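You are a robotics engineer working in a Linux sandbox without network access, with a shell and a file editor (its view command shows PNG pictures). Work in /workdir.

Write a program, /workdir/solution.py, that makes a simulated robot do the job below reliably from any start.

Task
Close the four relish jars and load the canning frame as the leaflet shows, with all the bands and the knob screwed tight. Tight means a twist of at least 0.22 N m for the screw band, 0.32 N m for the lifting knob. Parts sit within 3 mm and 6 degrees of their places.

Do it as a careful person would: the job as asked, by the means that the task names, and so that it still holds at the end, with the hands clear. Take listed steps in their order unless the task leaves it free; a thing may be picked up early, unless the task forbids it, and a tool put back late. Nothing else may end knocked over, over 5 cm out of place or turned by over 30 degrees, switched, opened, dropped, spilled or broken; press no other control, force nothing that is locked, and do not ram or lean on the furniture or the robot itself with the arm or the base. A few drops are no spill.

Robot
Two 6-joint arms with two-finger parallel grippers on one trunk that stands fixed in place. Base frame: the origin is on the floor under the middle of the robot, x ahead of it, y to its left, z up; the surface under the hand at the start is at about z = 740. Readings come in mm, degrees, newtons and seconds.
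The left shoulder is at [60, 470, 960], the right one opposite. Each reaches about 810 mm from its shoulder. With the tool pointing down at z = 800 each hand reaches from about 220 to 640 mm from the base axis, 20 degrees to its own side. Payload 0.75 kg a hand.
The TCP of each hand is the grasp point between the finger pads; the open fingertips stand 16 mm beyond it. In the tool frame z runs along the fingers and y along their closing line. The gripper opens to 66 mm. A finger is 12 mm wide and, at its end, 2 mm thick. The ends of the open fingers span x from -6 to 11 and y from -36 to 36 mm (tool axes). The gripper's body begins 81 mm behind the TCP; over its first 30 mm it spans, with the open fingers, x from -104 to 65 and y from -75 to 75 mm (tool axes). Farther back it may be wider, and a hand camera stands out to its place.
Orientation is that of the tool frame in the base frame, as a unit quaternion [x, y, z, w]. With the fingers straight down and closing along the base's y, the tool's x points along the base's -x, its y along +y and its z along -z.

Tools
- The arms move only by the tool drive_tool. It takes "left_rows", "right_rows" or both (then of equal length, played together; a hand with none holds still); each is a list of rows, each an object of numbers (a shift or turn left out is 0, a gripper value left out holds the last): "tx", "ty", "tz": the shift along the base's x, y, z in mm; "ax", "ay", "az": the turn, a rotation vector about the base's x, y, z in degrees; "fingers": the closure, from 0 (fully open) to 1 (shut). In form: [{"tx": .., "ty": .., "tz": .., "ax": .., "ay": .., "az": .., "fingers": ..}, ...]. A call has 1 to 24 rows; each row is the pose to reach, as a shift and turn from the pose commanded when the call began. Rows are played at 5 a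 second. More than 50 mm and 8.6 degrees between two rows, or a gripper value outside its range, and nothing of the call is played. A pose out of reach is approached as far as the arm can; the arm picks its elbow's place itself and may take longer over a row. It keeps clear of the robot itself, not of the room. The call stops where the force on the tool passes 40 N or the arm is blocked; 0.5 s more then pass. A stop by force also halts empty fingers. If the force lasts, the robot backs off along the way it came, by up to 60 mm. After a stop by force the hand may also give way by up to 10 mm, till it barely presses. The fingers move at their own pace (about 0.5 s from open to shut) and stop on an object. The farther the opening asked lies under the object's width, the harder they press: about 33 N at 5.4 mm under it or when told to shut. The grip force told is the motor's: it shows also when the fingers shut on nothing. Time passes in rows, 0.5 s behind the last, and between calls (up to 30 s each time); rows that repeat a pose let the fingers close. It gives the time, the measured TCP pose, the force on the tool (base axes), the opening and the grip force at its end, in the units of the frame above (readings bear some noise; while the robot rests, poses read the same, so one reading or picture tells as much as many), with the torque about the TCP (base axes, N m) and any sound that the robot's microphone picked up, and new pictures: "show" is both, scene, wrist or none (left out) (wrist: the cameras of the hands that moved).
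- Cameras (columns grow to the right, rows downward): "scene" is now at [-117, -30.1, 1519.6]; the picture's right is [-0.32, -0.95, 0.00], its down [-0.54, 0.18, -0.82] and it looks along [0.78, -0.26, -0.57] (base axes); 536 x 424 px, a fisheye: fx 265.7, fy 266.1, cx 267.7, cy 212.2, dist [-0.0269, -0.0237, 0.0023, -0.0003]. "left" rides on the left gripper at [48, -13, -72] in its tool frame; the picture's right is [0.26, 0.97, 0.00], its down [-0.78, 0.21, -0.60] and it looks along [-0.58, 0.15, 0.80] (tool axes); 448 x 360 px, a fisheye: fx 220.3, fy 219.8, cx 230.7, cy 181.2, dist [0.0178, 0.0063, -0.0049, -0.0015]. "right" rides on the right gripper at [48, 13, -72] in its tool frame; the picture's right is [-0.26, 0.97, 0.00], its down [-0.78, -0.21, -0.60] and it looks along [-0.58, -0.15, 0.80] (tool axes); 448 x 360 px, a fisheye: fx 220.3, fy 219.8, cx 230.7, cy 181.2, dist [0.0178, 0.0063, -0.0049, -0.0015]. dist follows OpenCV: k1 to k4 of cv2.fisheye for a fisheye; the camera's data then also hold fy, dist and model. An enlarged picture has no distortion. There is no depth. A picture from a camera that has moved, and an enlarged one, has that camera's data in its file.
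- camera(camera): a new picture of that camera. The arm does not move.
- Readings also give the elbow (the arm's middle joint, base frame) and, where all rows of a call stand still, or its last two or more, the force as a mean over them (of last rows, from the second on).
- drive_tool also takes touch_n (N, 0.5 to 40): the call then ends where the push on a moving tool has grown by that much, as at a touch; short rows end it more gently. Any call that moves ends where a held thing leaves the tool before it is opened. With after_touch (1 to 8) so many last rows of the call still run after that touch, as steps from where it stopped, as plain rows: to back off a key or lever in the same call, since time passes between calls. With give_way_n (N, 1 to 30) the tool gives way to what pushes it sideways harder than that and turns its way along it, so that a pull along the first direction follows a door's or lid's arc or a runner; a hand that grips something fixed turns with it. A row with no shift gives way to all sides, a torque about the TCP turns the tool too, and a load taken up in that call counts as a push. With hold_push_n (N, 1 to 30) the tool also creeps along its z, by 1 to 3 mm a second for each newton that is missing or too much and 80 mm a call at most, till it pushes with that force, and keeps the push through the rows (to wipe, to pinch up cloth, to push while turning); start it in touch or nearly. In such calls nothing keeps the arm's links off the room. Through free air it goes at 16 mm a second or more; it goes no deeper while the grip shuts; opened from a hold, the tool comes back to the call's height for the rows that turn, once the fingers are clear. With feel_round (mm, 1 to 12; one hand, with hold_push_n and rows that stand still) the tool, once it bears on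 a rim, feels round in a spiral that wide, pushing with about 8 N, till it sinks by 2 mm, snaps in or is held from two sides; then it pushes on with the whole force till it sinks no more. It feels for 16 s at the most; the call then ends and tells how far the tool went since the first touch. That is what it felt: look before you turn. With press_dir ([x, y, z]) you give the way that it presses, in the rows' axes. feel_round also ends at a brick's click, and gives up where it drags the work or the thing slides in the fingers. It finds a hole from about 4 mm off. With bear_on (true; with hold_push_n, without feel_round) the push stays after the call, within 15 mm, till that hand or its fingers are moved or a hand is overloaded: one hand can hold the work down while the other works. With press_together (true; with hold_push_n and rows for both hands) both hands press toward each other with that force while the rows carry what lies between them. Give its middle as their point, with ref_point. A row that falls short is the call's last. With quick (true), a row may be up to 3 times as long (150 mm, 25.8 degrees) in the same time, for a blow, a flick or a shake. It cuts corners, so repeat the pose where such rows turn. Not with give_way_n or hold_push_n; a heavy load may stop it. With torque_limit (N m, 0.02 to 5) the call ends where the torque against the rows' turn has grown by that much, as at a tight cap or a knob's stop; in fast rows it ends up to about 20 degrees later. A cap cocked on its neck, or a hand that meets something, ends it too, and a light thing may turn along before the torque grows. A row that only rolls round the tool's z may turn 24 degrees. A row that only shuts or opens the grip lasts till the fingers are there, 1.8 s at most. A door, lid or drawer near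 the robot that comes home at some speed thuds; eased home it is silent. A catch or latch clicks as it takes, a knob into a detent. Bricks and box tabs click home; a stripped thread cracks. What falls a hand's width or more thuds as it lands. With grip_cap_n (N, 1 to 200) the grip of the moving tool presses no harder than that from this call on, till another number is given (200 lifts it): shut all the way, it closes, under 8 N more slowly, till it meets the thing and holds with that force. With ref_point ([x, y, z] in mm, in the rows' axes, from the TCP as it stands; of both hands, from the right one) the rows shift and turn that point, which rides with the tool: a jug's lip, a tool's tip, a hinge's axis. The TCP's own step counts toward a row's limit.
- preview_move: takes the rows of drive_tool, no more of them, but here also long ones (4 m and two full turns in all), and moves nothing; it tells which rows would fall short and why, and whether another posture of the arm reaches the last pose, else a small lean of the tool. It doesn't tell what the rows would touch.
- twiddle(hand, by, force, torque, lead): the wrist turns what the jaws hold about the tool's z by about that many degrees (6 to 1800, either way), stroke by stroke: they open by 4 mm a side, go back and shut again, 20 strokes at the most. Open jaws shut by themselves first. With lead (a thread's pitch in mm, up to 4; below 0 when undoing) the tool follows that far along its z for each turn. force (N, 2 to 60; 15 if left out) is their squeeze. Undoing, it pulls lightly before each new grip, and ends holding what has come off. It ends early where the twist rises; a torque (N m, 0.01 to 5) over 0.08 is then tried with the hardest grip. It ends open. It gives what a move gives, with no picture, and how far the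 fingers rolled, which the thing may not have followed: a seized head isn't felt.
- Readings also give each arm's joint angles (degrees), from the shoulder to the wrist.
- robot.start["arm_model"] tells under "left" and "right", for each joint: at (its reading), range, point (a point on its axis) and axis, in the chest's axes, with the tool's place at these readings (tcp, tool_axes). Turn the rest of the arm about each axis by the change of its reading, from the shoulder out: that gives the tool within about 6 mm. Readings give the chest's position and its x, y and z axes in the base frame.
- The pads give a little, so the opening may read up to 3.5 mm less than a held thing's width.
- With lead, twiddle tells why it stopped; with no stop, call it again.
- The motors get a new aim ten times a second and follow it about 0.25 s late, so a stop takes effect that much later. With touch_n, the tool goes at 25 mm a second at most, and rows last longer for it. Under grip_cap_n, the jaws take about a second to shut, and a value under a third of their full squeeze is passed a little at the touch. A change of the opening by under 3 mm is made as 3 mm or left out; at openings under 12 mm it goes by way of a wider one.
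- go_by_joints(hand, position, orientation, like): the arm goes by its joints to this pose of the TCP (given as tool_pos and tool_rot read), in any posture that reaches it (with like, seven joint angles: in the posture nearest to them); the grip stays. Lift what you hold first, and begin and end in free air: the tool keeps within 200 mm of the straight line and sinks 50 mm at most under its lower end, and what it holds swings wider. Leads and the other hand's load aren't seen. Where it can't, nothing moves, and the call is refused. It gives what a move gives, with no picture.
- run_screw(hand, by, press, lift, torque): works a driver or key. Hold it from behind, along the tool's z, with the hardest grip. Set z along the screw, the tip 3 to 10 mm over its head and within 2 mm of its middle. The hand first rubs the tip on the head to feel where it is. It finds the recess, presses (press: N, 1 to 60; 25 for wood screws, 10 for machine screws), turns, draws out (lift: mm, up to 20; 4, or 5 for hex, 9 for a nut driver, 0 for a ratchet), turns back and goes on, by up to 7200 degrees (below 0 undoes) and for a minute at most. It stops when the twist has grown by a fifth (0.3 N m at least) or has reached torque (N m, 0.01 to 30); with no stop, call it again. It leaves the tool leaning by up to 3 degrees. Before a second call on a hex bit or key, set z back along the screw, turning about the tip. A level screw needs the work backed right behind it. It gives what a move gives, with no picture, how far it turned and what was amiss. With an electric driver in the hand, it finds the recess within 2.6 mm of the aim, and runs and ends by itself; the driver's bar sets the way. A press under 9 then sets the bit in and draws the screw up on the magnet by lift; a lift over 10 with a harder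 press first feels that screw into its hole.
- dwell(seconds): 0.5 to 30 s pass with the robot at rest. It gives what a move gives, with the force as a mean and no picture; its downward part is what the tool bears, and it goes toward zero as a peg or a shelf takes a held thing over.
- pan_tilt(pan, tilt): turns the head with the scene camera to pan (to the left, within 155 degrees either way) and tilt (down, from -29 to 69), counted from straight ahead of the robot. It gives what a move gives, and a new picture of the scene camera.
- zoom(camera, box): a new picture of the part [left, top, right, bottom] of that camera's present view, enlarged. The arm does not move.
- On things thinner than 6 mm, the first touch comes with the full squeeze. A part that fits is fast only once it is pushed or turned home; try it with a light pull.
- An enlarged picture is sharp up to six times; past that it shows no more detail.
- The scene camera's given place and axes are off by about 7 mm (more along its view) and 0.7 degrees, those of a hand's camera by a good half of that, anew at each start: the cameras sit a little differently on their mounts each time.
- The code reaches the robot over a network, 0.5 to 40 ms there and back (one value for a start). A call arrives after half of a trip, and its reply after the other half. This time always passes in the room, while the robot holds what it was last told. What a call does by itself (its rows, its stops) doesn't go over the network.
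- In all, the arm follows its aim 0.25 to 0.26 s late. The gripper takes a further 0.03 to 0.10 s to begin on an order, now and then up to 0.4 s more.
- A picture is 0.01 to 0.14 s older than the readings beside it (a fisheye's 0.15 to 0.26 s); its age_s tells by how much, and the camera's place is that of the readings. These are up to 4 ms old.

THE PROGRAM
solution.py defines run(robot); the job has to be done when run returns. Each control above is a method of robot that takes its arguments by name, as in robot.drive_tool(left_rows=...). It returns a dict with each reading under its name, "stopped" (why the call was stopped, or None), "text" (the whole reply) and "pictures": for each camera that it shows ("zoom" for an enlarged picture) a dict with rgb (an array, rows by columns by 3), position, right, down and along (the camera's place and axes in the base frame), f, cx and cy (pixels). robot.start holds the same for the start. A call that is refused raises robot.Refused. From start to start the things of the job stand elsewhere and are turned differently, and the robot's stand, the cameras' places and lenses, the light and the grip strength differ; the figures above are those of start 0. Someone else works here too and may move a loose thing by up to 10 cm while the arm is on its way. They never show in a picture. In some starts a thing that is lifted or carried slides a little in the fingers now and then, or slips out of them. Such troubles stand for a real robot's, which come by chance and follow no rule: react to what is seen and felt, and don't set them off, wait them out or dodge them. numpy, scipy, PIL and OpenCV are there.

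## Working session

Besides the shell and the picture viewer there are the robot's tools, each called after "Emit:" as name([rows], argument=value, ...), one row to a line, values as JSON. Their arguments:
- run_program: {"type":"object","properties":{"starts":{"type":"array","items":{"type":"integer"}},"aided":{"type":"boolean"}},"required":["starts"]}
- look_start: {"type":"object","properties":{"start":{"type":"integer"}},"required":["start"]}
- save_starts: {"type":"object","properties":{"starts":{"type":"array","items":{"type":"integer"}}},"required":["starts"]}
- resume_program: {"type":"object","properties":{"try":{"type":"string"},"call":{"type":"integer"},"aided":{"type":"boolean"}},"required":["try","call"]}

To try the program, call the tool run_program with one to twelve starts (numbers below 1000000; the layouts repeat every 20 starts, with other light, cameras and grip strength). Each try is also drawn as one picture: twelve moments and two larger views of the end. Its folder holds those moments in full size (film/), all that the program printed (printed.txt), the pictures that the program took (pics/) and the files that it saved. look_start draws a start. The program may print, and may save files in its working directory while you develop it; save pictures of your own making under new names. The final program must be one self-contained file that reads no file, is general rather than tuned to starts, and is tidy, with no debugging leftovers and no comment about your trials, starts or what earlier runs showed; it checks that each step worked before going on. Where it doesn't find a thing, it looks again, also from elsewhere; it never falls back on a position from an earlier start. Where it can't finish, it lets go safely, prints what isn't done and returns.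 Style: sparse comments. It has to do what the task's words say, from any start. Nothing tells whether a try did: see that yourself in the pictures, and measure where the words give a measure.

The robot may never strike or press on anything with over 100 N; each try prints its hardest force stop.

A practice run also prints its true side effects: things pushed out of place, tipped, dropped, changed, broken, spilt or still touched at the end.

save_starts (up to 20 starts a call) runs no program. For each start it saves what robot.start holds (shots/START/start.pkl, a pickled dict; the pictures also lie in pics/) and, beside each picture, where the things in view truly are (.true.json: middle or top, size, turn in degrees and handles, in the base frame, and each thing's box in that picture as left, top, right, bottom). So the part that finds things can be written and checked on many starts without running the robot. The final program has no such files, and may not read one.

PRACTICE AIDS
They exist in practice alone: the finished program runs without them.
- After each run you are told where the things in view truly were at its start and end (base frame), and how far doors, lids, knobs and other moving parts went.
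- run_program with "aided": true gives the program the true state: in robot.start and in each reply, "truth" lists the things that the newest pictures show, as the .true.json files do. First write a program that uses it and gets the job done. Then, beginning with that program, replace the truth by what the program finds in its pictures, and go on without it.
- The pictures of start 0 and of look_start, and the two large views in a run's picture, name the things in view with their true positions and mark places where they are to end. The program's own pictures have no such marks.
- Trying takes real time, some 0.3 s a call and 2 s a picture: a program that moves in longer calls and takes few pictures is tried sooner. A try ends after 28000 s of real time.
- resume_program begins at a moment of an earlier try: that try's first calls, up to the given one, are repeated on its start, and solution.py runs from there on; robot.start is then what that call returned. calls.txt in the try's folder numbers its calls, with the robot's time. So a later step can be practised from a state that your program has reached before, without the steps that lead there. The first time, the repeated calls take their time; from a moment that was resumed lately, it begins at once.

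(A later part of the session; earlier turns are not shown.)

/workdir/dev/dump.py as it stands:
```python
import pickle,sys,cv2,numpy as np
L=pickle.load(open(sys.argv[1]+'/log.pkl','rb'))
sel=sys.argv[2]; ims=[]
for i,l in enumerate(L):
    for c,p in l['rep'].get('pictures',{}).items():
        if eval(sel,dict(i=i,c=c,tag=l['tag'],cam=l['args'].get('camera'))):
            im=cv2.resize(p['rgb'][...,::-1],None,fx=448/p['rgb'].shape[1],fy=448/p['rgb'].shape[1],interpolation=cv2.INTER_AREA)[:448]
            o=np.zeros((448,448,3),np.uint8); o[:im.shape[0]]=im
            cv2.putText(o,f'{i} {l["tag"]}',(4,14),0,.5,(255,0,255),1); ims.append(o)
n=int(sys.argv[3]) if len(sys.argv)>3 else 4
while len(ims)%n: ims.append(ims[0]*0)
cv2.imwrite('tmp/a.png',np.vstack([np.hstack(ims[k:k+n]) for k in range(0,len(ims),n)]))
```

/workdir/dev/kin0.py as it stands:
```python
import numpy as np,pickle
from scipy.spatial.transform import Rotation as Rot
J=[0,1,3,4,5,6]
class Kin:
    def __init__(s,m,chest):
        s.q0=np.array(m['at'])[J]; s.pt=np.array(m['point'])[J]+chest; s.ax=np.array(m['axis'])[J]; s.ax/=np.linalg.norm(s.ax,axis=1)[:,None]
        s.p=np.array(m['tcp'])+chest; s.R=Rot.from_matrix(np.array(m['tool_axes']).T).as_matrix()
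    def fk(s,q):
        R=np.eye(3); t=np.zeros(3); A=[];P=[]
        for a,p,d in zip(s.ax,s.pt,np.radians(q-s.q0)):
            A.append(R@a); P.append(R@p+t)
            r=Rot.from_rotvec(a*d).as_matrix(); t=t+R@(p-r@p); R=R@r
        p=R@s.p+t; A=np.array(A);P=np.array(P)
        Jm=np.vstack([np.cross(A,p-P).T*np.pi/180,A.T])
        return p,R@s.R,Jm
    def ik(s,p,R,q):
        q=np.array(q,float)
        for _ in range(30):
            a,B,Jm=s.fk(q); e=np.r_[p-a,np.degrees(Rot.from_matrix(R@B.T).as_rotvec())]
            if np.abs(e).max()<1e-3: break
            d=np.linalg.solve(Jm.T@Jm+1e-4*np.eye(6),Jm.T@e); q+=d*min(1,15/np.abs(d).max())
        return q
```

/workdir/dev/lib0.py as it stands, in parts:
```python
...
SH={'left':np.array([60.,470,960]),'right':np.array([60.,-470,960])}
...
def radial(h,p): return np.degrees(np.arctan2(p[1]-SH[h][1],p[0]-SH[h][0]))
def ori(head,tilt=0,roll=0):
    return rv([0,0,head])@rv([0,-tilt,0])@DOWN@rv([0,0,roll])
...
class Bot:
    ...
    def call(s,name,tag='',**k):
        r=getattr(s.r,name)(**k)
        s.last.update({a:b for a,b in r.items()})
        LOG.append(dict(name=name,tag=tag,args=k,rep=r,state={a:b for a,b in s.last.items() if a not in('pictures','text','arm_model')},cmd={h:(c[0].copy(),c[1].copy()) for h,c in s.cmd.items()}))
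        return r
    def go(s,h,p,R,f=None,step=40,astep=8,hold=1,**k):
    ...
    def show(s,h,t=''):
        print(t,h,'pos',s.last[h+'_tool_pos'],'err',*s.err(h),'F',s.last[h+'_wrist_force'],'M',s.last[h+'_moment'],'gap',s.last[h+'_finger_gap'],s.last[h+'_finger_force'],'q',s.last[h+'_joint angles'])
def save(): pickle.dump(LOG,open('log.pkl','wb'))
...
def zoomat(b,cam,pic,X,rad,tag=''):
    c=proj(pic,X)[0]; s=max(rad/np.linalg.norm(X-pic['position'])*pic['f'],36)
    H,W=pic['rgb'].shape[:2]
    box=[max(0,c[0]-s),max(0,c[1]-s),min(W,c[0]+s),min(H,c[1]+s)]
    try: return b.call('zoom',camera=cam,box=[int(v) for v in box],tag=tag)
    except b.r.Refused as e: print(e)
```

View /workdir/tmp/a.png

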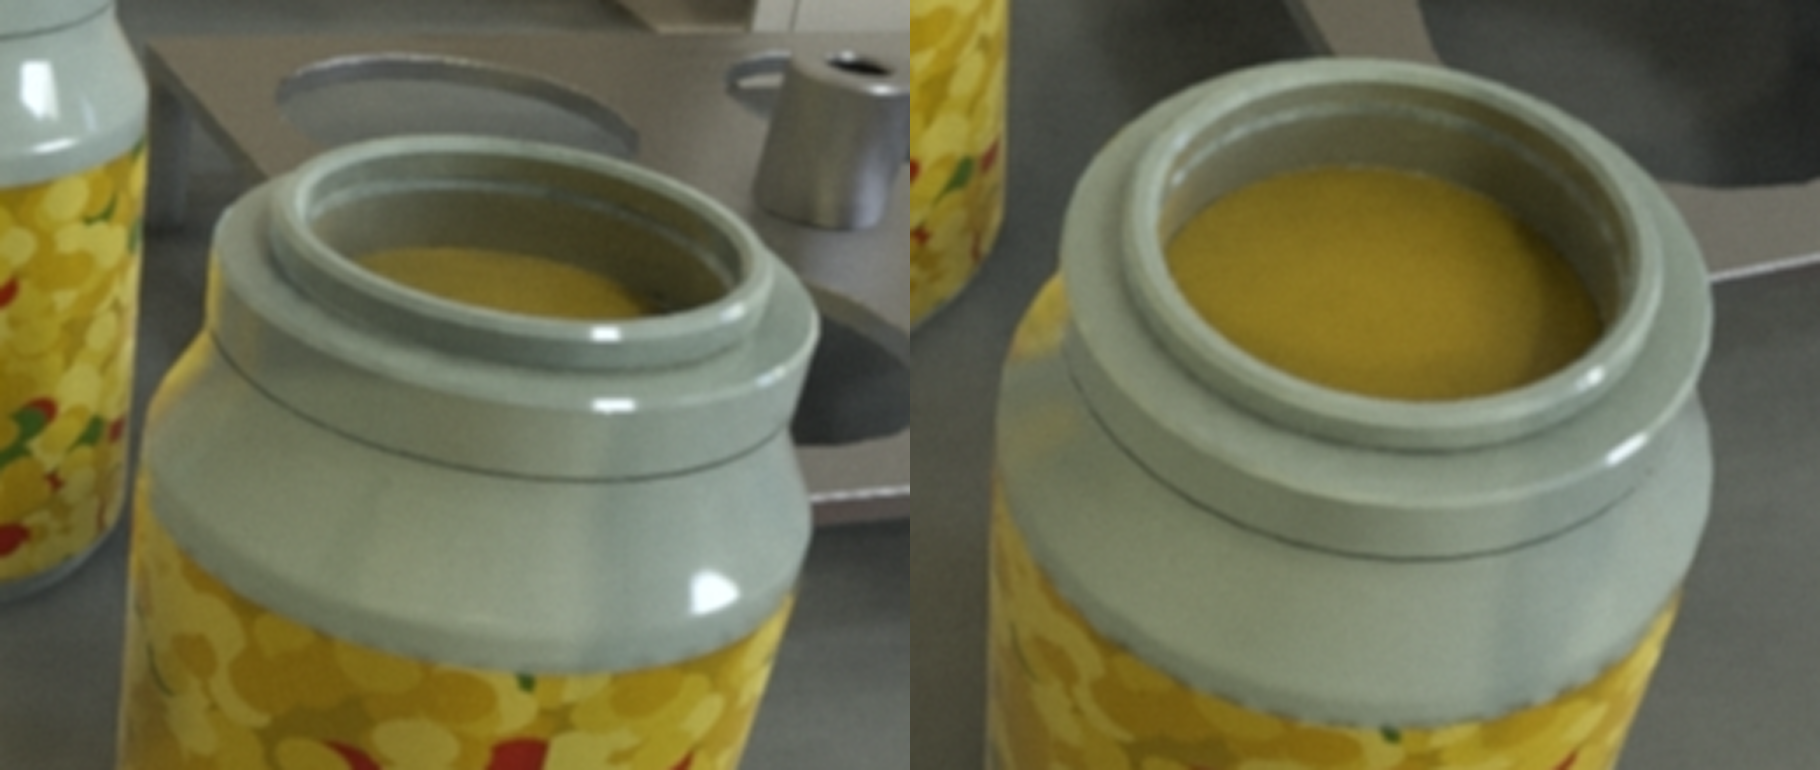

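```bash
cd /workdir; cat > dev/e3.py <<'E'
def run(robot):
    b=Bot(robot); np.set_printoptions(precision=2,suppress=True,linewidth=200)
    K={h:Kin(robot.start['arm_model'][h],np.array(robot.start['chest position'])) for h in SH}
    def Q(h): return np.array(b.last[h+'_joint angles'])[J]
    def gj(h,p,R):
        r=b.call('go_by_joints',hand=h,position=[float(v) for v in p],orientation=[float(v) for v in Rot.from_matrix(R).as_quat()])
        b.cmd[h]=(np.array(p,float),R); b.show(h,'gj'); return r
    r=gj('left',[380,130,1000],ori(-90)); print(r['text'])
    gj('right',[380,-40,1000],ori(90,0,90))
    for f in (0,.25,.5,.75,1):
        b.go('left',*b.cmd['left'],f=f,hold=5)
        b.call('camera',camera='left',tag=f'f{f}')
        b.call('zoom',camera='left',box=[140,60,320,240],tag=f'f{f}')
        b.show('left')
    b.go('left',*b.cmd['left'],f=0,hold=5)
    r=b.call('pan_tilt',pan=0,tilt=45,tag='scene'); pic=r['pictures']['scene']
    zoomat(b,'scene',pic,np.array([380,130,1040]),100,'L'); zoomat(b,'scene',pic,np.array([380,-40,1040]),100,'R')
    gj('left',[400,130,1150],ori(-45,80,0)); gj('right',[400,-130,1150],ori(80,80,90))
    r=b.call('pan_tilt',pan=0,tilt=35,tag='scene'); pic=r['pictures']['scene']
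    zoomat(b,'scene',pic,np.array([380,160,1150]),90,'L'); zoomat(b,'scene',pic,np.array([400,-160,1150]),90,'R')
    gj('left',[250,520,1000],ori(0))
    h='right'; p=np.array([520,-130,900]); gj(h,p,ori(radial(h,p),15))
    q0=K[h].ik(*b.cmd[h],Q(h)); print('q0',q0)
    seq=[0,0,0.5,1,1.5,2,2.5,3,3,3,2.5,2,1.5,1,.5,0,-.5,-1,-1.5,-2,-2.5,-3,-3,-2.5,-2,-1.5,-1,-.5,0,.5,1,1.2,1.4,1.6,1.8,2]
    sg=np.array([1,1,-1,1,1,1])*np.array([1,.8,1,1,1,1])
    for d in seq:
        p,R,_=K[h].fk(q0+d*sg); r=b.go(h,p,R,hold=2)
        print(d,'q-q0',Q(h)-q0,'q-qc',Q(h)-q0-d*sg,b.last[h+'_tool_pos'],b.last[h+'_wrist_force'],b.last[h+'_moment'],b.last['clock'])
        b.call('camera',camera=h,tag=f'd{d}')
    for t in (1,2,4,8):
        b.call('dwell',seconds=t); print(t,Q(h)-q0,b.last[h+'_tool_pos'],b.last[h+'_wrist_force'])
    save()
E
cat dev/lib0.py dev/kin0.py dev/e3.py > solution.py
```

```text
(no output)
```

Emit:
run_program(starts=[1], aided=true)

```text
start 1: the program crashed; ended at 2 s after 2 calls; force stops 0; side effects: none; picture: runs/006_start1/film.png
truly, at the start (base frame, mm): canning frame base middle [569.0, -65.0, 799.0], turned 173.0 degrees; jar spacer plate middle [606.0, 143.0, 765.0], turned -91.0 degrees; corn relish jar middle [685.0, 301.0, 778.0], turned 83.0 degrees; sealing ring middle [453.0, 145.0, 746.0], turned -110.0 degrees; jar lid middle [406.0, -210.0, 746.0], turned 161.0 degrees; corn relish jar middle [556.0, 288.0, 778.0], turned 78.0 degrees; sealing ring middle [404.0, 22.0, 748.0], turned -88.0 degrees; jar lid middle [602.0, -497.0, 746.0], turned 77.0 degrees; corn relish jar middle [557.0, 378.0, 778.0], turned 162.0 degrees; sealing ring middle [419.0, -42.0, 750.0], turned -90.0 degrees; jar lid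 middle [404.0, -369.0, 746.0], turned -84.0 degrees; corn relish jar middle [461.0, 252.0, 778.0], turned 85.0 degrees; sealing ring middle [426.0, -136.0, 747.0], turned -87.0 degrees; jar lid middle [474.0, -460.0, 746.0], turned -26.0 degrees; hold-down cross middle [628.0, -252.0, 749.0], turned -96.0 degrees; screw band middle [508.0, -225.0, 749.0], turned 78.0 degrees
truly, at the end (base frame, mm): canning frame base middle [569.0, -65.0, 799.0], turned 173.0 degrees; jar spacer plate middle [606.0, 143.0, 765.0], turned -91.0 degrees; corn relish jar middle [685.0, 301.0, 778.0], turned 83.0 degrees; sealing ring middle [453.0, 145.0, 746.0], turned -110.0 degrees; jar lid middle [406.0, -210.0, 746.0], turned 161.0 degrees; corn relish jar middle [556.0, 288.0, 778.0], turned 78.0 degrees; sealing ring middle [404.0, 22.0, 748.0], turned -88.0 degrees; jar lid middle [602.0, -497.0, 746.0], turned 77.0 degrees; corn relish jar middle [557.0, 378.0, 778.0], turned 162.0 degrees; sealing ring middle [419.0, -42.0, 750.0], turned -90.0 degrees; jar lid middle [404.0, -369.0, 746.0], turned -84.0 degrees; corn relish jar middle [461.0, 252.0, 778.0], turned 85.0 degrees; sealing ring middle [426.0, -136.0, 747.0], turned -87.0 degrees; jar lid middle [474.0, -460.0, 746.0], turned -26.0 degrees; hold-down cross middle [628.0, -252.0, 749.0], turned -96.0 degrees; screw band middle [508.0, -225.0, 749.0], turned 78.0 degrees
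gj left pos [379.5, 129.7, 999.0] err [-0.5 -0.3 -1. ] [ 0.2  0.4 -0. ] F [1.0, -0.6, 1.8] M [0.08, 0.05, -0.02] gap 66.0 0.0 q [46.8, 22.3, 0.0, 70.8, 0.0, 87.4, -43.2]
clock: 2.1
left_tool_pos: [379.5, 129.7, 999.0]
left_tool_rot: [0.707, 0.707, -0.001, -0.004]
left_wrist_force: [1.0, -0.6, 1.8]
left_moment: [0.08, 0.05, -0.02]
left_finger_gap: 66.0
left_finger_force: 0.0
left_joint angles: [46.8, 22.3, 0.0, 70.8, 0.0, 87.4, -43.2]
left_elbow: [175.8, 347.1, 1214.9]
right_tool_pos: [352.0, -227.2, 1069.0]
right_tool_rot: [-0.001, 1.0, -0.005, -0.004]
right_wrist_force: [0.1, -0.2, -0.2]
right_moment: [0.02, -0.01, 0.05]
right_finger_gap: 66.0
right_finger_force: 0.1
right_joint angles: [39.8, 4.4, 0.0, 82.8, -0.1, 93.5, 39.7]
right_elbow: [123.1, -417.0, 1254.0]
chest position: [-0.1, -0.1, 959.9]
chest axes: [[1.0, 0.0, 0.0], [0.0, 1.0, 0.0], [0.0, 0.0, 1.0]]
head pan, tilt: [3.5, 26.8]
Traceback (most recent call last):
  File "solution.py", line 95, in run
    gj('right',[380,-40,1000],ori(90,0,90))
    ~~^^^^^^^^^^^^^^^^^^^^^^^^^^^^^^^^^^^^^
  File "solution.py", line 92, in gj
    r=b.call('go_by_joints',hand=h,position=[float(v) for v in p],orientation=[float(v) for v in Rot.from_matrix(R).as_quat()])
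  File "solution.py", line 18, in call
    r=getattr(s.r,name)(**k)
Refused: it found no way there; nothing moved
```

```bash
cd /workdir; d=$(ls -d runs/* | tail -1); grep -v '^left_\|^right_' $d/printed.txt | cut -c1-200 | head -50; python3 dev/dump.py $d "c=='zoom'" 3
```

```text
gj left pos [379.5, 129.7, 999.0] err [-0.5 -0.3 -1. ] [ 0.2  0.4 -0. ] F [1.0, -0.6, 1.8] M [0.08, 0.05, -0.02] gap 66.0 0.0 q [46.8, 22.3, 0.0, 70.8, 0.0, 87.4, -43.2]
clock: 2.1
chest position: [-0.1, -0.1, 959.9]
chest axes: [[1.0, 0.0, 0.0], [0.0, 1.0, 0.0], [0.0, 0.0, 1.0]]
head pan, tilt: [3.5, 26.8]
Traceback (most recent call last):
  File "solution.py", line 95, in run
    gj('right',[380,-40,1000],ori(90,0,90))
    ~~^^^^^^^^^^^^^^^^^^^^^^^^^^^^^^^^^^^^^
  File "solution.py", line 92, in gj
    r=b.call('go_by_joints',hand=h,position=[float(v) for v in p],orientation=[float(v) for v in Rot.from_matrix(R).as_quat()])
  File "solution.py", line 18, in call
    r=getattr(s.r,name)(**k)
Refused: it found no way there; nothing movedTraceback (most recent call last):
  File "/workdir/dev/dump.py", line 2, in <module>
    L=pickle.load(open(sys.argv[1]+'/log.pkl','rb'))
                  ~~~~^^^^^^^^^^^^^^^^^^^^^^^^^^^^^
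FileNotFoundError: [Errno 2] No such file or directory: 'runs/006_start1/log.pkl'
```

View /workdir/tmp/a.png

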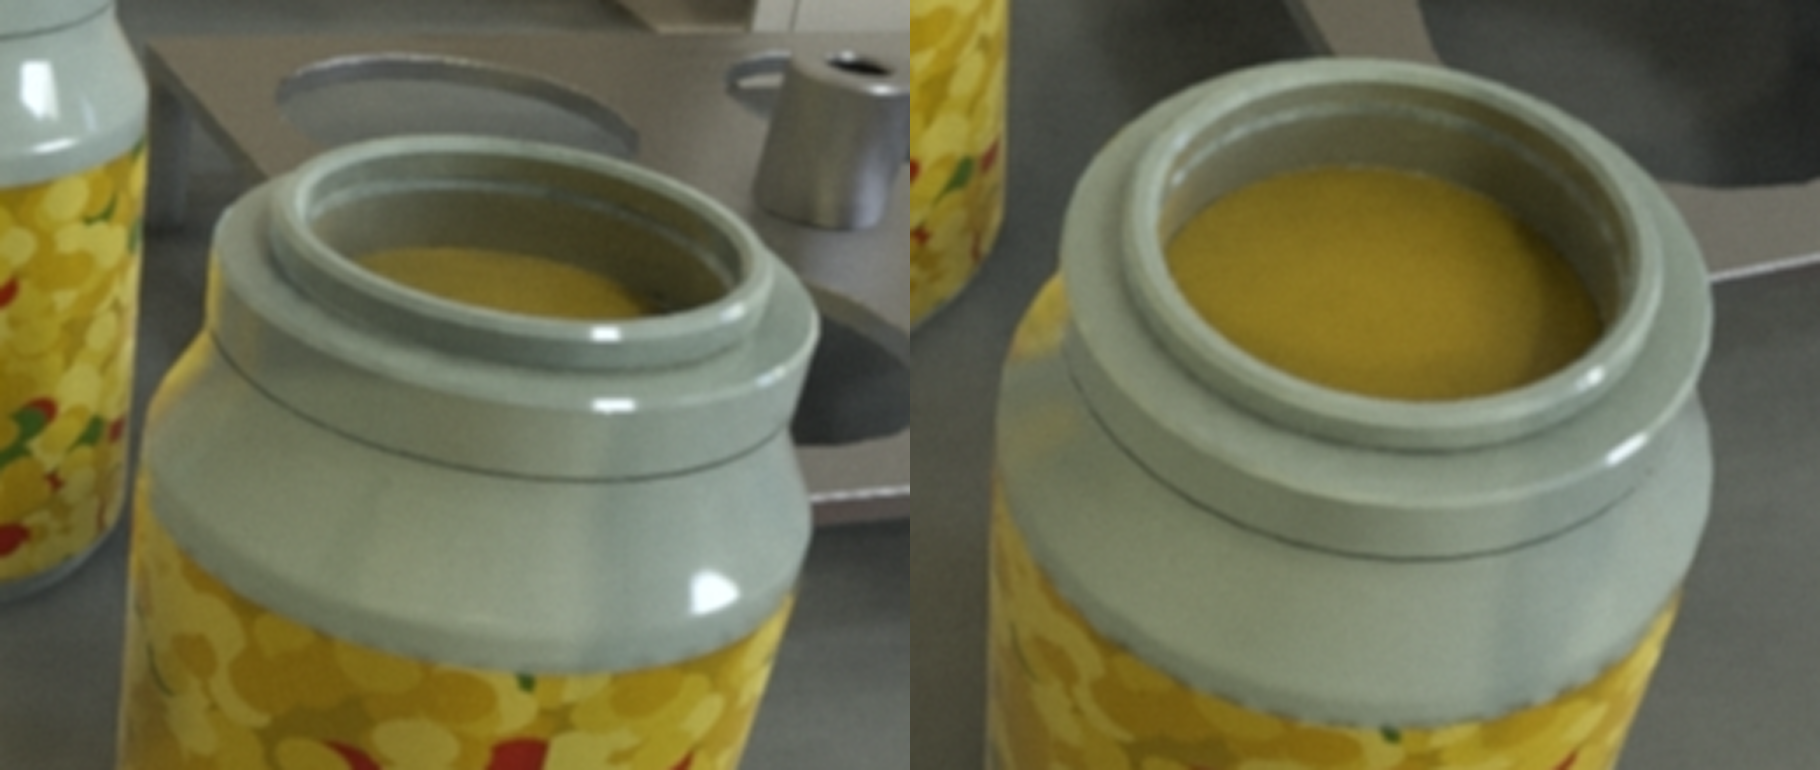

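```bash
cd /workdir; python3 - <<'E'
s=open('dev/e3.py').read()
s=s.replace("""        r=b.call('go_by_joints',hand=h,position=[float(v) for v in p],orientation=[float(v) for v in Rot.from_matrix(R).as_quat()])
""","""        try: r=b.call('go_by_joints',hand=h,position=[float(v) for v in p],orientation=[float(v) for v in Rot.from_matrix(R).as_quat()])
        except robot.Refused as e: print('refused',p,e); return
""").replace("; print(r['text'])","").replace("gj('right',[380,-40,1000],ori(90,0,90))","gj('right',[380,-160,1000],ori(0,0,0))").replace("[380,-40,1040]","[380,-160,1040]")
s=s.replace("gj('left',[400,130,1150],ori(-45,80,0)); gj('right',[400,-130,1150],ori(80,80,90))","gj('left',[380,130,1100],ori(-80,60,0)); gj('right',[380,-130,1100],ori(80,60,90))").replace("[380,160,1150]","[380,160,1120]").replace("[400,-160,1150]","[380,-160,1120]")
open('dev/e3.py','w').write(s)
E
cat dev/lib0.py dev/kin0.py dev/e3.py > solution.py
```

```text
(no output)
```

Emit:
run_program(starts=[1], aided=true)

```text
start 1: the program ran to its end; ended at 82 s after 104 calls; force stops 0; side effects: none; picture: runs/007_start1/film.png
truly, at the start (base frame, mm): canning frame base middle [569.0, -65.0, 799.0], turned 173.0 degrees; jar spacer plate middle [606.0, 143.0, 765.0], turned -91.0 degrees; corn relish jar middle [685.0, 301.0, 778.0], turned 83.0 degrees; sealing ring middle [453.0, 145.0, 746.0], turned -110.0 degrees; jar lid middle [406.0, -210.0, 746.0], turned 161.0 degrees; corn relish jar middle [556.0, 288.0, 778.0], turned 78.0 degrees; sealing ring middle [404.0, 22.0, 748.0], turned -88.0 degrees; jar lid middle [602.0, -497.0, 746.0], turned 77.0 degrees; corn relish jar middle [557.0, 378.0, 778.0], turned 162.0 degrees; sealing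 ring middle [419.0, -42.0, 750.0], turned -90.0 degrees; jar lid middle [404.0, -369.0, 746.0], turned -84.0 degrees; corn relish jar middle [461.0, 252.0, 778.0], turned 85.0 degrees; sealing ring middle [426.0, -136.0, 747.0], turned -87.0 degrees; jar lid middle [474.0, -460.0, 746.0], turned -26.0 degrees; hold-down cross middle [628.0, -252.0, 749.0], turned -96.0 degrees; screw band middle [508.0, -225.0, 749.0], turned 78.0 degrees
truly, at the end (base frame, mm): canning frame base middle [569.0, -65.0, 799.0], turned 173.0 degrees; jar spacer plate middle [606.0, 143.0, 765.0], turned -91.0 degrees; corn relish jar middle [685.0, 301.0, 778.0], turned 83.0 degrees; sealing ring middle [453.0, 145.0, 746.0], turned -110.0 degrees; jar lid middle [406.0, -210.0, 746.0], turned 161.0 degrees; corn relish jar middle [556.0, 288.0, 778.0], turned 78.0 degrees; sealing ring middle [404.0, 22.0, 748.0], turned -88.0 degrees; jar lid middle [602.0, -497.0, 746.0], turned 77.0 degrees; corn relish jar middle [557.0, 378.0, 778.0], turned 162.0 degrees; sealing ring middle [419.0, -42.0, 750.0], turned -90.0 degrees; jar lid middle [404.0, -369.0, 746.0], turned -84.0 degrees; corn relish jar middle [461.0, 252.0, 778.0], turned 85.0 degrees; sealing ring middle [426.0, -136.0, 747.0], turned -87.0 degrees; jar lid middle [474.0, -460.0, 746.0], turned -26.0 degrees; hold-down cross middle [628.0, -252.0, 749.0], turned -96.0 degrees; screw band middle [508.0, -225.0, 749.0], turned 78.0 degrees
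q0 [-2.76  0.49  2.53 -2.9  -2.37 -2.76] q-qc [ 0.24  2.89 -0.47  0.1   0.63  0.24] [537.0, -162.6, 882.6] [4.7, 2.7, -1.2] [0.02, 0.01, 0.0] 50.7
-2.5 q-q0 [-2.66  0.39  2.63 -2.5  -2.37 -2.76] q-qc [-0.16  2.39  0.13  0.    0.13 -0.26] [535.5, -160.2, 882.5] [4.4, 4.1, -1.1] [-0.08, 0.07, -0.01] 51.8
-2 q-q0 [-2.06  0.39  2.33 -2.3  -1.57 -2.26] q-qc [-0.06  1.99  0.33 -0.3   0.43 -0.26] [531.0, -155.8, 883.7] [-0.9, -0.3, -1.9] [0.02, -0.04, 0.0] 52.9
-1.5 q-q0 [-1.56  0.39  2.13 -1.8  -1.47 -1.36] q-qc [-0.06  1.59  0.63 -0.3   0.03  0.14] [527.9, -150.2, 884.8] [-2.1, -2.1, -1.1] [0.03, -0.07, 0.05] 54.0
-1 q-q0 [-1.16  0.39  1.93 -0.9  -1.37 -1.36] q-qc [-0.16  1.19  0.93  0.1  -0.37 -0.36] [524.5, -144.6, 885.8] [-1.5, -1.8, -1.1] [-0.01, -0.04, 0.02] 55.2
-0.5 q-q0 [-0.56  0.39  1.43 -0.5  -0.67 -0.46] q-qc [-0.06  0.79  0.93  0.   -0.17  0.04] [520.6, -138.8, 888.3] [-5.1, -2.4, -1.2] [0.06, -0.07, 0.03] 56.3
0 q-q0 [-0.06  0.39  0.73 -0.2   0.13 -0.06] q-qc [-0.06  0.39  0.73 -0.2   0.13 -0.06] [517.7, -133.9, 891.3] [-5.1, -3.2, -1.1] [0.07, -0.12, 0.02] 57.4
0.5 q-q0 [0.44 0.59 0.53 0.2  0.33 0.34] q-qc [-0.06  0.19  1.03 -0.3  -0.17 -0.16] [513.9, -128.3, 890.7] [-5.0, -4.8, -0.4] [0.02, -0.07, 0.02] 58.6
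1 q-q0 [ 0.94  1.19 -0.27  0.8   0.93  0.64] q-qc [-0.06  0.39  0.73 -0.2  -0.07 -0.36] [510.4, -122.6, 889.0] [-4.2, -3.3, -0.2] [0.04, -0.09, 0.04] 59.7
1.2 q-q0 [ 1.14  1.19 -0.27  1.    0.93  1.24] q-qc [-0.06  0.23  0.93 -0.2  -0.27  0.04] [508.9, -120.4, 889.1] [-4.5, -3.6, -1.0] [-0.01, -0.04, 0.05] 60.8
1.4 q-q0 [ 1.44  1.59 -0.77  1.    1.33  1.54] q-qc [ 0.04  0.47  0.63 -0.4  -0.07  0.14] [507.5, -118.1, 887.1] [-4.5, -3.3, -0.8] [0.04, -0.09, 0.02] 61.9
1.6 q-q0 [ 1.44  1.69 -0.97  1.4   1.53  1.54] q-qc [-0.16  0.41  0.63 -0.2  -0.07 -0.06] [506.4, -116.7, 887.1] [-4.2, -2.6, -0.2] [0.01, -0.06, 0.01] 63.0
1.8 q-q0 [ 1.64  1.79 -0.97  1.7   1.63  1.64] q-qc [-0.16  0.35  0.83 -0.1  -0.17 -0.16] [504.6, -114.4, 887.1] [-4.9, -2.8, -0.8] [0.03, -0.08, 0.0] 64.2
2 q-q0 [ 1.94  1.79 -0.97  1.7   1.63  1.94] q-qc [-0.06  0.19  1.03 -0.3  -0.37 -0.06] [502.8, -112.0, 886.4] [-4.2, -2.5, 0.3] [-0.03, 0.01, 0.01] 65.3
1 [ 1.94  1.89 -1.07  1.7   1.63  1.94] [502.9, -111.8, 886.3] [-3.5, -1.9, -0.4]
2 [ 2.04  1.89 -1.07  1.7   1.63  1.94] [502.9, -111.5, 886.2] [-1.8, -1.5, 0.7]
4 [ 2.04  1.99 -1.17  1.7   1.63  1.94] [502.9, -111.3, 885.9] [-1.9, -0.8, 0.7]
8 [ 2.04  2.09 -1.27  1.7   1.63  1.94] [502.7, -110.7, 885.1] [-0.9, -1.3, 0.5]
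```

```bash
cd /workdir; d=$(ls -d runs/* | tail -1); grep -v '^left_\|^right_' $d/printed.txt | cut -c1-200 | head -42; python3 dev/dump.py $d "c=='zoom'" 3
```

```text
gj left pos [379.5, 129.7, 999.0] err [-0.5 -0.3 -1. ] [ 0.2  0.4 -0. ] F [1.0, -0.6, 1.8] M [0.08, 0.05, -0.02] gap 66.0 0.0 q [46.8, 22.3, 0.0, 70.8, 0.0, 87.4, -43.2]
gj right pos [377.6, -164.7, 994.9] err [-2.4 -4.7 -5.1] [-1.   0.8  0.2] F [-3.0, -3.0, -1.0] M [-0.09, 0.02, -0.01] gap 66.0 0.0 q [44.0, 17.5, 0.0, 79.0, -0.1, 84.8, 43.8]
 left pos [379.5, 129.7, 996.9] err [-0.5 -0.3 -3.1] [ 0.2  0.4 -0. ] F [1.1, -0.6, 2.5] M [0.03, 0.12, 0.0] gap 66.0 0.0 q [46.8, 22.3, 0.0, 71.2, 0.0, 87.0, -43.3]
 left pos [379.8, 129.7, 995.8] err [-0.2 -0.3 -4.2] [ 0.3  0.3 -0. ] F [0.1, -1.4, 2.4] M [0.06, 0.1, -0.01] gap 50.0 0.0 q [46.8, 22.4, 0.0, 71.3, 0.0, 86.8, -43.3]
 left pos [379.5, 129.9, 994.6] err [-0.5 -0.1 -5.4] [ 0.2  0.4 -0. ] F [1.0, -1.5, 1.8] M [0.05, 0.08, -0.01] gap 33.0 0.1 q [46.8, 22.4, 0.0, 71.5, 0.0, 86.7, -43.3]
 left pos [379.5, 130.1, 994.3] err [-0.5  0.1 -5.7] [ 0.4  0.4 -0. ] F [-0.1, -0.8, 0.7] M [0.01, 0.07, -0.02] gap 17.0 0.0 q [46.8, 22.4, 0.0, 71.5, 0.0, 86.7, -43.3]
 left pos [379.5, 130.1, 994.1] err [-0.5  0.1 -5.9] [ 0.4  0.4 -0. ] F [-1.0, 0.8, -0.7] M [-0.05, -0.08, 0.0] gap 0.0 25.9 q [46.7, 22.4, 0.0, 71.5, 0.0, 86.7, -43.3]
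gj left pos [382.4, 127.5, 1083.7] err [  2.4  -2.5 -16.3] [ 1.8  1.7 -0.6] F [3.6, -2.9, 0.8] M [0.04, 0.06, -0.12] gap 66.0 0.1 q [30.6, -1.2, 0.0, 105.0, 59.4, 49.7, -79.1]
gj right pos [382.5, -127.7, 1084.8] err [  2.5   2.3 -15.2] [-1.5  1.6  0.6] F [4.1, 1.6, 1.2] M [-0.04, 0.06, 0.12] gap 66.0 0.0 q [30.4, -1.2, 0.0, 105.0, 59.9, 49.8, 10.4]
gj left pos [252.5, 518.6, 996.4] err [ 2.5 -1.4 -3.6] [-0.5  0.7 -0.6] F [3.8, 0.4, 0.9] M [0.02, -0.1, -0.01] gap 66.0 0.0 q [-14.5, -29.0, 0.0, 129.6, 0.3, 80.3, -15.2]
gj right pos [516.7, -133.9, 891.4] err [-3.3 -3.9 -8.6] [-0.7  1.1 -0.2] F [-4.2, -4.1, -0.2] M [0.03, -0.02, -0.02] gap 66.0 0.0 q [36.3, 37.4, 0.0, 67.4, 0.1, 61.5, 0.0]
q0 [36.46 37.21 66.27 -0.   61.57 -0.04]
0 q-q0 [-0.06  0.29  1.03 -0.2  -0.07  0.04] q-qc [-0.06  0.29  1.03 -0.2  -0.07  0.04] [516.8, -133.7, 891.4] [-4.6, -2.8, -0.9] [-0.01, 0.05, -0.03] 25.9
0 q-q0 [-0.06  0.29  1.03 -0.2  -0.07  0.04] q-qc [-0.06  0.29  1.03 -0.2  -0.07  0.04] [517.0, -133.5, 891.5] [-4.9, -3.1, 0.2] [0.04, 0.01, 0.02] 27.0
0.5 q-q0 [0.44 0.59 0.63 0.3  0.13 0.44] q-qc [-0.06  0.19  1.13 -0.2  -0.37 -0.06] [513.7, -128.1, 890.1] [-4.8, -4.1, -0.3] [0.05, -0.12, 0.01] 28.2
1 q-q0 [ 0.94  1.19 -0.17  0.9   0.83  0.64] q-qc [-0.06  0.39  0.83 -0.1  -0.17 -0.36] [510.5, -122.5, 888.4] [-4.6, -4.0, -1.1] [0.04, -0.13, 0.03] 29.3
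1.5 q-q0 [ 1.44  1.69 -0.67  1.3   1.33  1.54] q-qc [-0.06  0.49  0.83 -0.2  -0.17  0.04] [506.4, -117.7, 886.2] [-5.4, -4.1, -1.2] [0.04, -0.1, 0.02] 30.4
2 q-q0 [ 1.84  2.09 -1.17  1.9   1.83  1.84] q-qc [-0.16  0.49  0.83 -0.1  -0.17 -0.16] [502.6, -112.5, 884.5] [-5.0, -4.4, -0.8] [0.01, -0.1, -0.02] 31.6
2.5 q-q0 [ 2.44  2.49 -1.77  2.4   2.53  2.14] q-qc [-0.06  0.49  0.73 -0.1   0.03 -0.36] [498.3, -107.3, 883.9] [-4.1, -3.8, 0.0] [0.02, -0.09, -0.01] 32.7
3 q-q0 [ 2.94  2.69 -1.87  2.8   2.53  3.04] q-qc [-0.06  0.29  1.13 -0.2  -0.47  0.04] [494.7, -102.3, 882.3] [-4.4, -4.4, 0.2] [0.0, -0.07, 0.0] 33.8
3 q-q0 [ 2.94  2.69 -1.97  2.8   2.53  3.04] q-qc [-0.06  0.29  1.03 -0.2  -0.47  0.04] [494.7, -102.1, 882.3] [-3.9, -2.6, -0.8] [-0.04, -0.04, -0.02] 34.9
3 q-q0 [ 2.94  2.79 -1.97  2.8   2.53  3.04] q-qc [-0.06  0.39  1.03 -0.2  -0.47  0.04] [494.8, -101.9, 882.4] [-2.4, -2.4, -0.1] [-0.01, -0.02, -0.03] 36.0
2.5 q-q0 [ 2.64  2.79 -1.97  2.4   2.33  2.84] q-qc [ 0.14  0.79  0.53 -0.1  -0.17  0.34] [497.5, -104.3, 882.6] [0.3, -0.2, 1.6] [-0.03, 0.08, -0.03] 37.2
2 q-q0 [ 2.14  2.79 -1.67  2.    1.93  2.04] q-qc [ 0.14  1.19  0.33  0.   -0.07  0.04] [501.5, -109.7, 880.5] [2.9, 3.7, 1.1] [-0.03, 0.1, 0.01] 38.3
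1.5 q-q0 [ 1.54  2.79 -1.27  1.3   1.53  1.54] q-qc [ 0.04  1.59  0.23 -0.2   0.03  0.04] [506.3, -116.1, 878.9] [3.7, 3.1, 0.3] [-0.06, 0.09, 0.01] 39.4
1 q-q0 [ 1.14  2.79 -0.77  1.1   1.03  1.24] q-qc [0.14 1.99 0.23 0.1  0.03 0.24] [508.3, -120.2, 876.2] [4.0, 2.8, -0.4] [-0.06, 0.11, -0.03] 40.5
0.5 q-q0 [ 0.64  2.69 -0.47  0.6   0.63  0.94] q-qc [0.14 2.29 0.03 0.1  0.13 0.44] [512.3, -125.2, 874.8] [5.0, 3.3, 0.3] [-0.01, 0.08, -0.01] 41.7
0 q-q0 [0.14 2.69 0.13 0.1  0.03 0.04] q-qc [0.14 2.69 0.13 0.1  0.03 0.04] [516.2, -131.5, 872.8] [2.3, 2.6, -1.7] [-0.05, -0.01, -0.02] 42.8
-0.5 q-q0 [-0.36  2.29  0.63 -0.3  -0.47 -0.26] q-qc [0.14 2.69 0.13 0.2  0.03 0.24] [519.2, -136.3, 873.8] [5.2, 4.3, -0.9] [-0.02, 0.06, -0.02] 43.9
-1 q-q0 [-0.76  2.09  0.93 -0.9  -0.77 -0.96] q-qc [ 0.24  2.89 -0.07  0.1   0.23  0.04] [523.0, -141.4, 874.6] [4.0, 4.5, -0.7] [-0.02, 0.07, 0.02] 45.1
-1.5 q-q0 [-1.36  1.79  1.13 -1.2  -1.07 -1.36] q-qc [ 0.14  2.99 -0.37  0.3   0.43  0.14] [527.1, -146.2, 876.3] [6.8, 3.6, -0.6] [-0.05, 0.11, -0.05] 46.2
-2 q-q0 [-1.96  1.19  1.83 -1.7  -1.87 -1.86] q-qc [ 0.04  2.79 -0.17  0.3   0.13  0.14] [531.6, -152.3, 878.9] [5.7, 4.7, -0.2] [-0.01, 0.06, -0.06] 47.3
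-2.5 q-q0 [-2.36  0.79  2.23 -2.2  -2.07 -2.56] q-qc [ 0.14  2.79 -0.27  0.3   0.43 -0.06] [533.8, -157.3, 881.1] [4.3, 4.0, -0.4] [-0.04, 0.12, -0.02] 48.4
-3 q-q0 [-2.76  0.49  2.53 -2.9  -2.37 -2.76] q-qc [ 0.24  2.89 -0.47  0.1   0.63  0.24] [537.1, -162.4, 882.4] [5.6, 3.7, -1.5] [-0.01, 0.0, -0.04] 49.5
-3 q-q0 [-2.76  0.49  2.53 -2.9  -2.37 -2.76] q-qc [ 0.24  2.89 -0.47  0.1   0.63  0.24] [537.0, -162.6, 882.6] [4.7, 2.7, -1.2] [0.02, 0.01, 0.0] 50.7
-2.5 q-q0 [-2.66  0.39  2.63 -2.5  -2.37 -2.76] q-qc [-0.16  2.39  0.13  0.    0.13 -0.26] [535.5, -160.2, 882.5] [4.4, 4.1, -1.1] [-0.08, 0.07, -0.01] 51.8
-2 q-q0 [-2.06  0.39  2.33 -2.3  -1.57 -2.26] q-qc [-0.06  1.99  0.33 -0.3   0.43 -0.26] [531.0, -155.8, 883.7] [-0.9, -0.3, -1.9] [0.02, -0.04, 0.0] 52.9
-1.5 q-q0 [-1.56  0.39  2.13 -1.8  -1.47 -1.36] q-qc [-0.06  1.59  0.63 -0.3   0.03  0.14] [527.9, -150.2, 884.8] [-2.1, -2.1, -1.1] [0.03, -0.07, 0.05] 54.0
-1 q-q0 [-1.16  0.39  1.93 -0.9  -1.37 -1.36] q-qc [-0.16  1.19  0.93  0.1  -0.37 -0.36] [524.5, -144.6, 885.8] [-1.5, -1.8, -1.1] [-0.01, -0.04, 0.02] 55.2
-0.5 q-q0 [-0.56  0.39  1.43 -0.5  -0.67 -0.46] q-qc [-0.06  0.79  0.93  0.   -0.17  0.04] [520.6, -138.8, 888.3] [-5.1, -2.4, -1.2] [0.06, -0.07, 0.03] 56.3
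0 q-q0 [-0.06  0.39  0.73 -0.2   0.13 -0.06] q-qc [-0.06  0.39  0.73 -0.2   0.13 -0.06] [517.7, -133.9, 891.3] [-5.1, -3.2, -1.1] [0.07, -0.12, 0.02] 57.4
0.5 q-q0 [0.44 0.59 0.53 0.2  0.33 0.34] q-qc [-0.06  0.19  1.03 -0.3  -0.17 -0.16] [513.9, -128.3, 890.7] [-5.0, -4.8, -0.4] [0.02, -0.07, 0.02] 58.6
```

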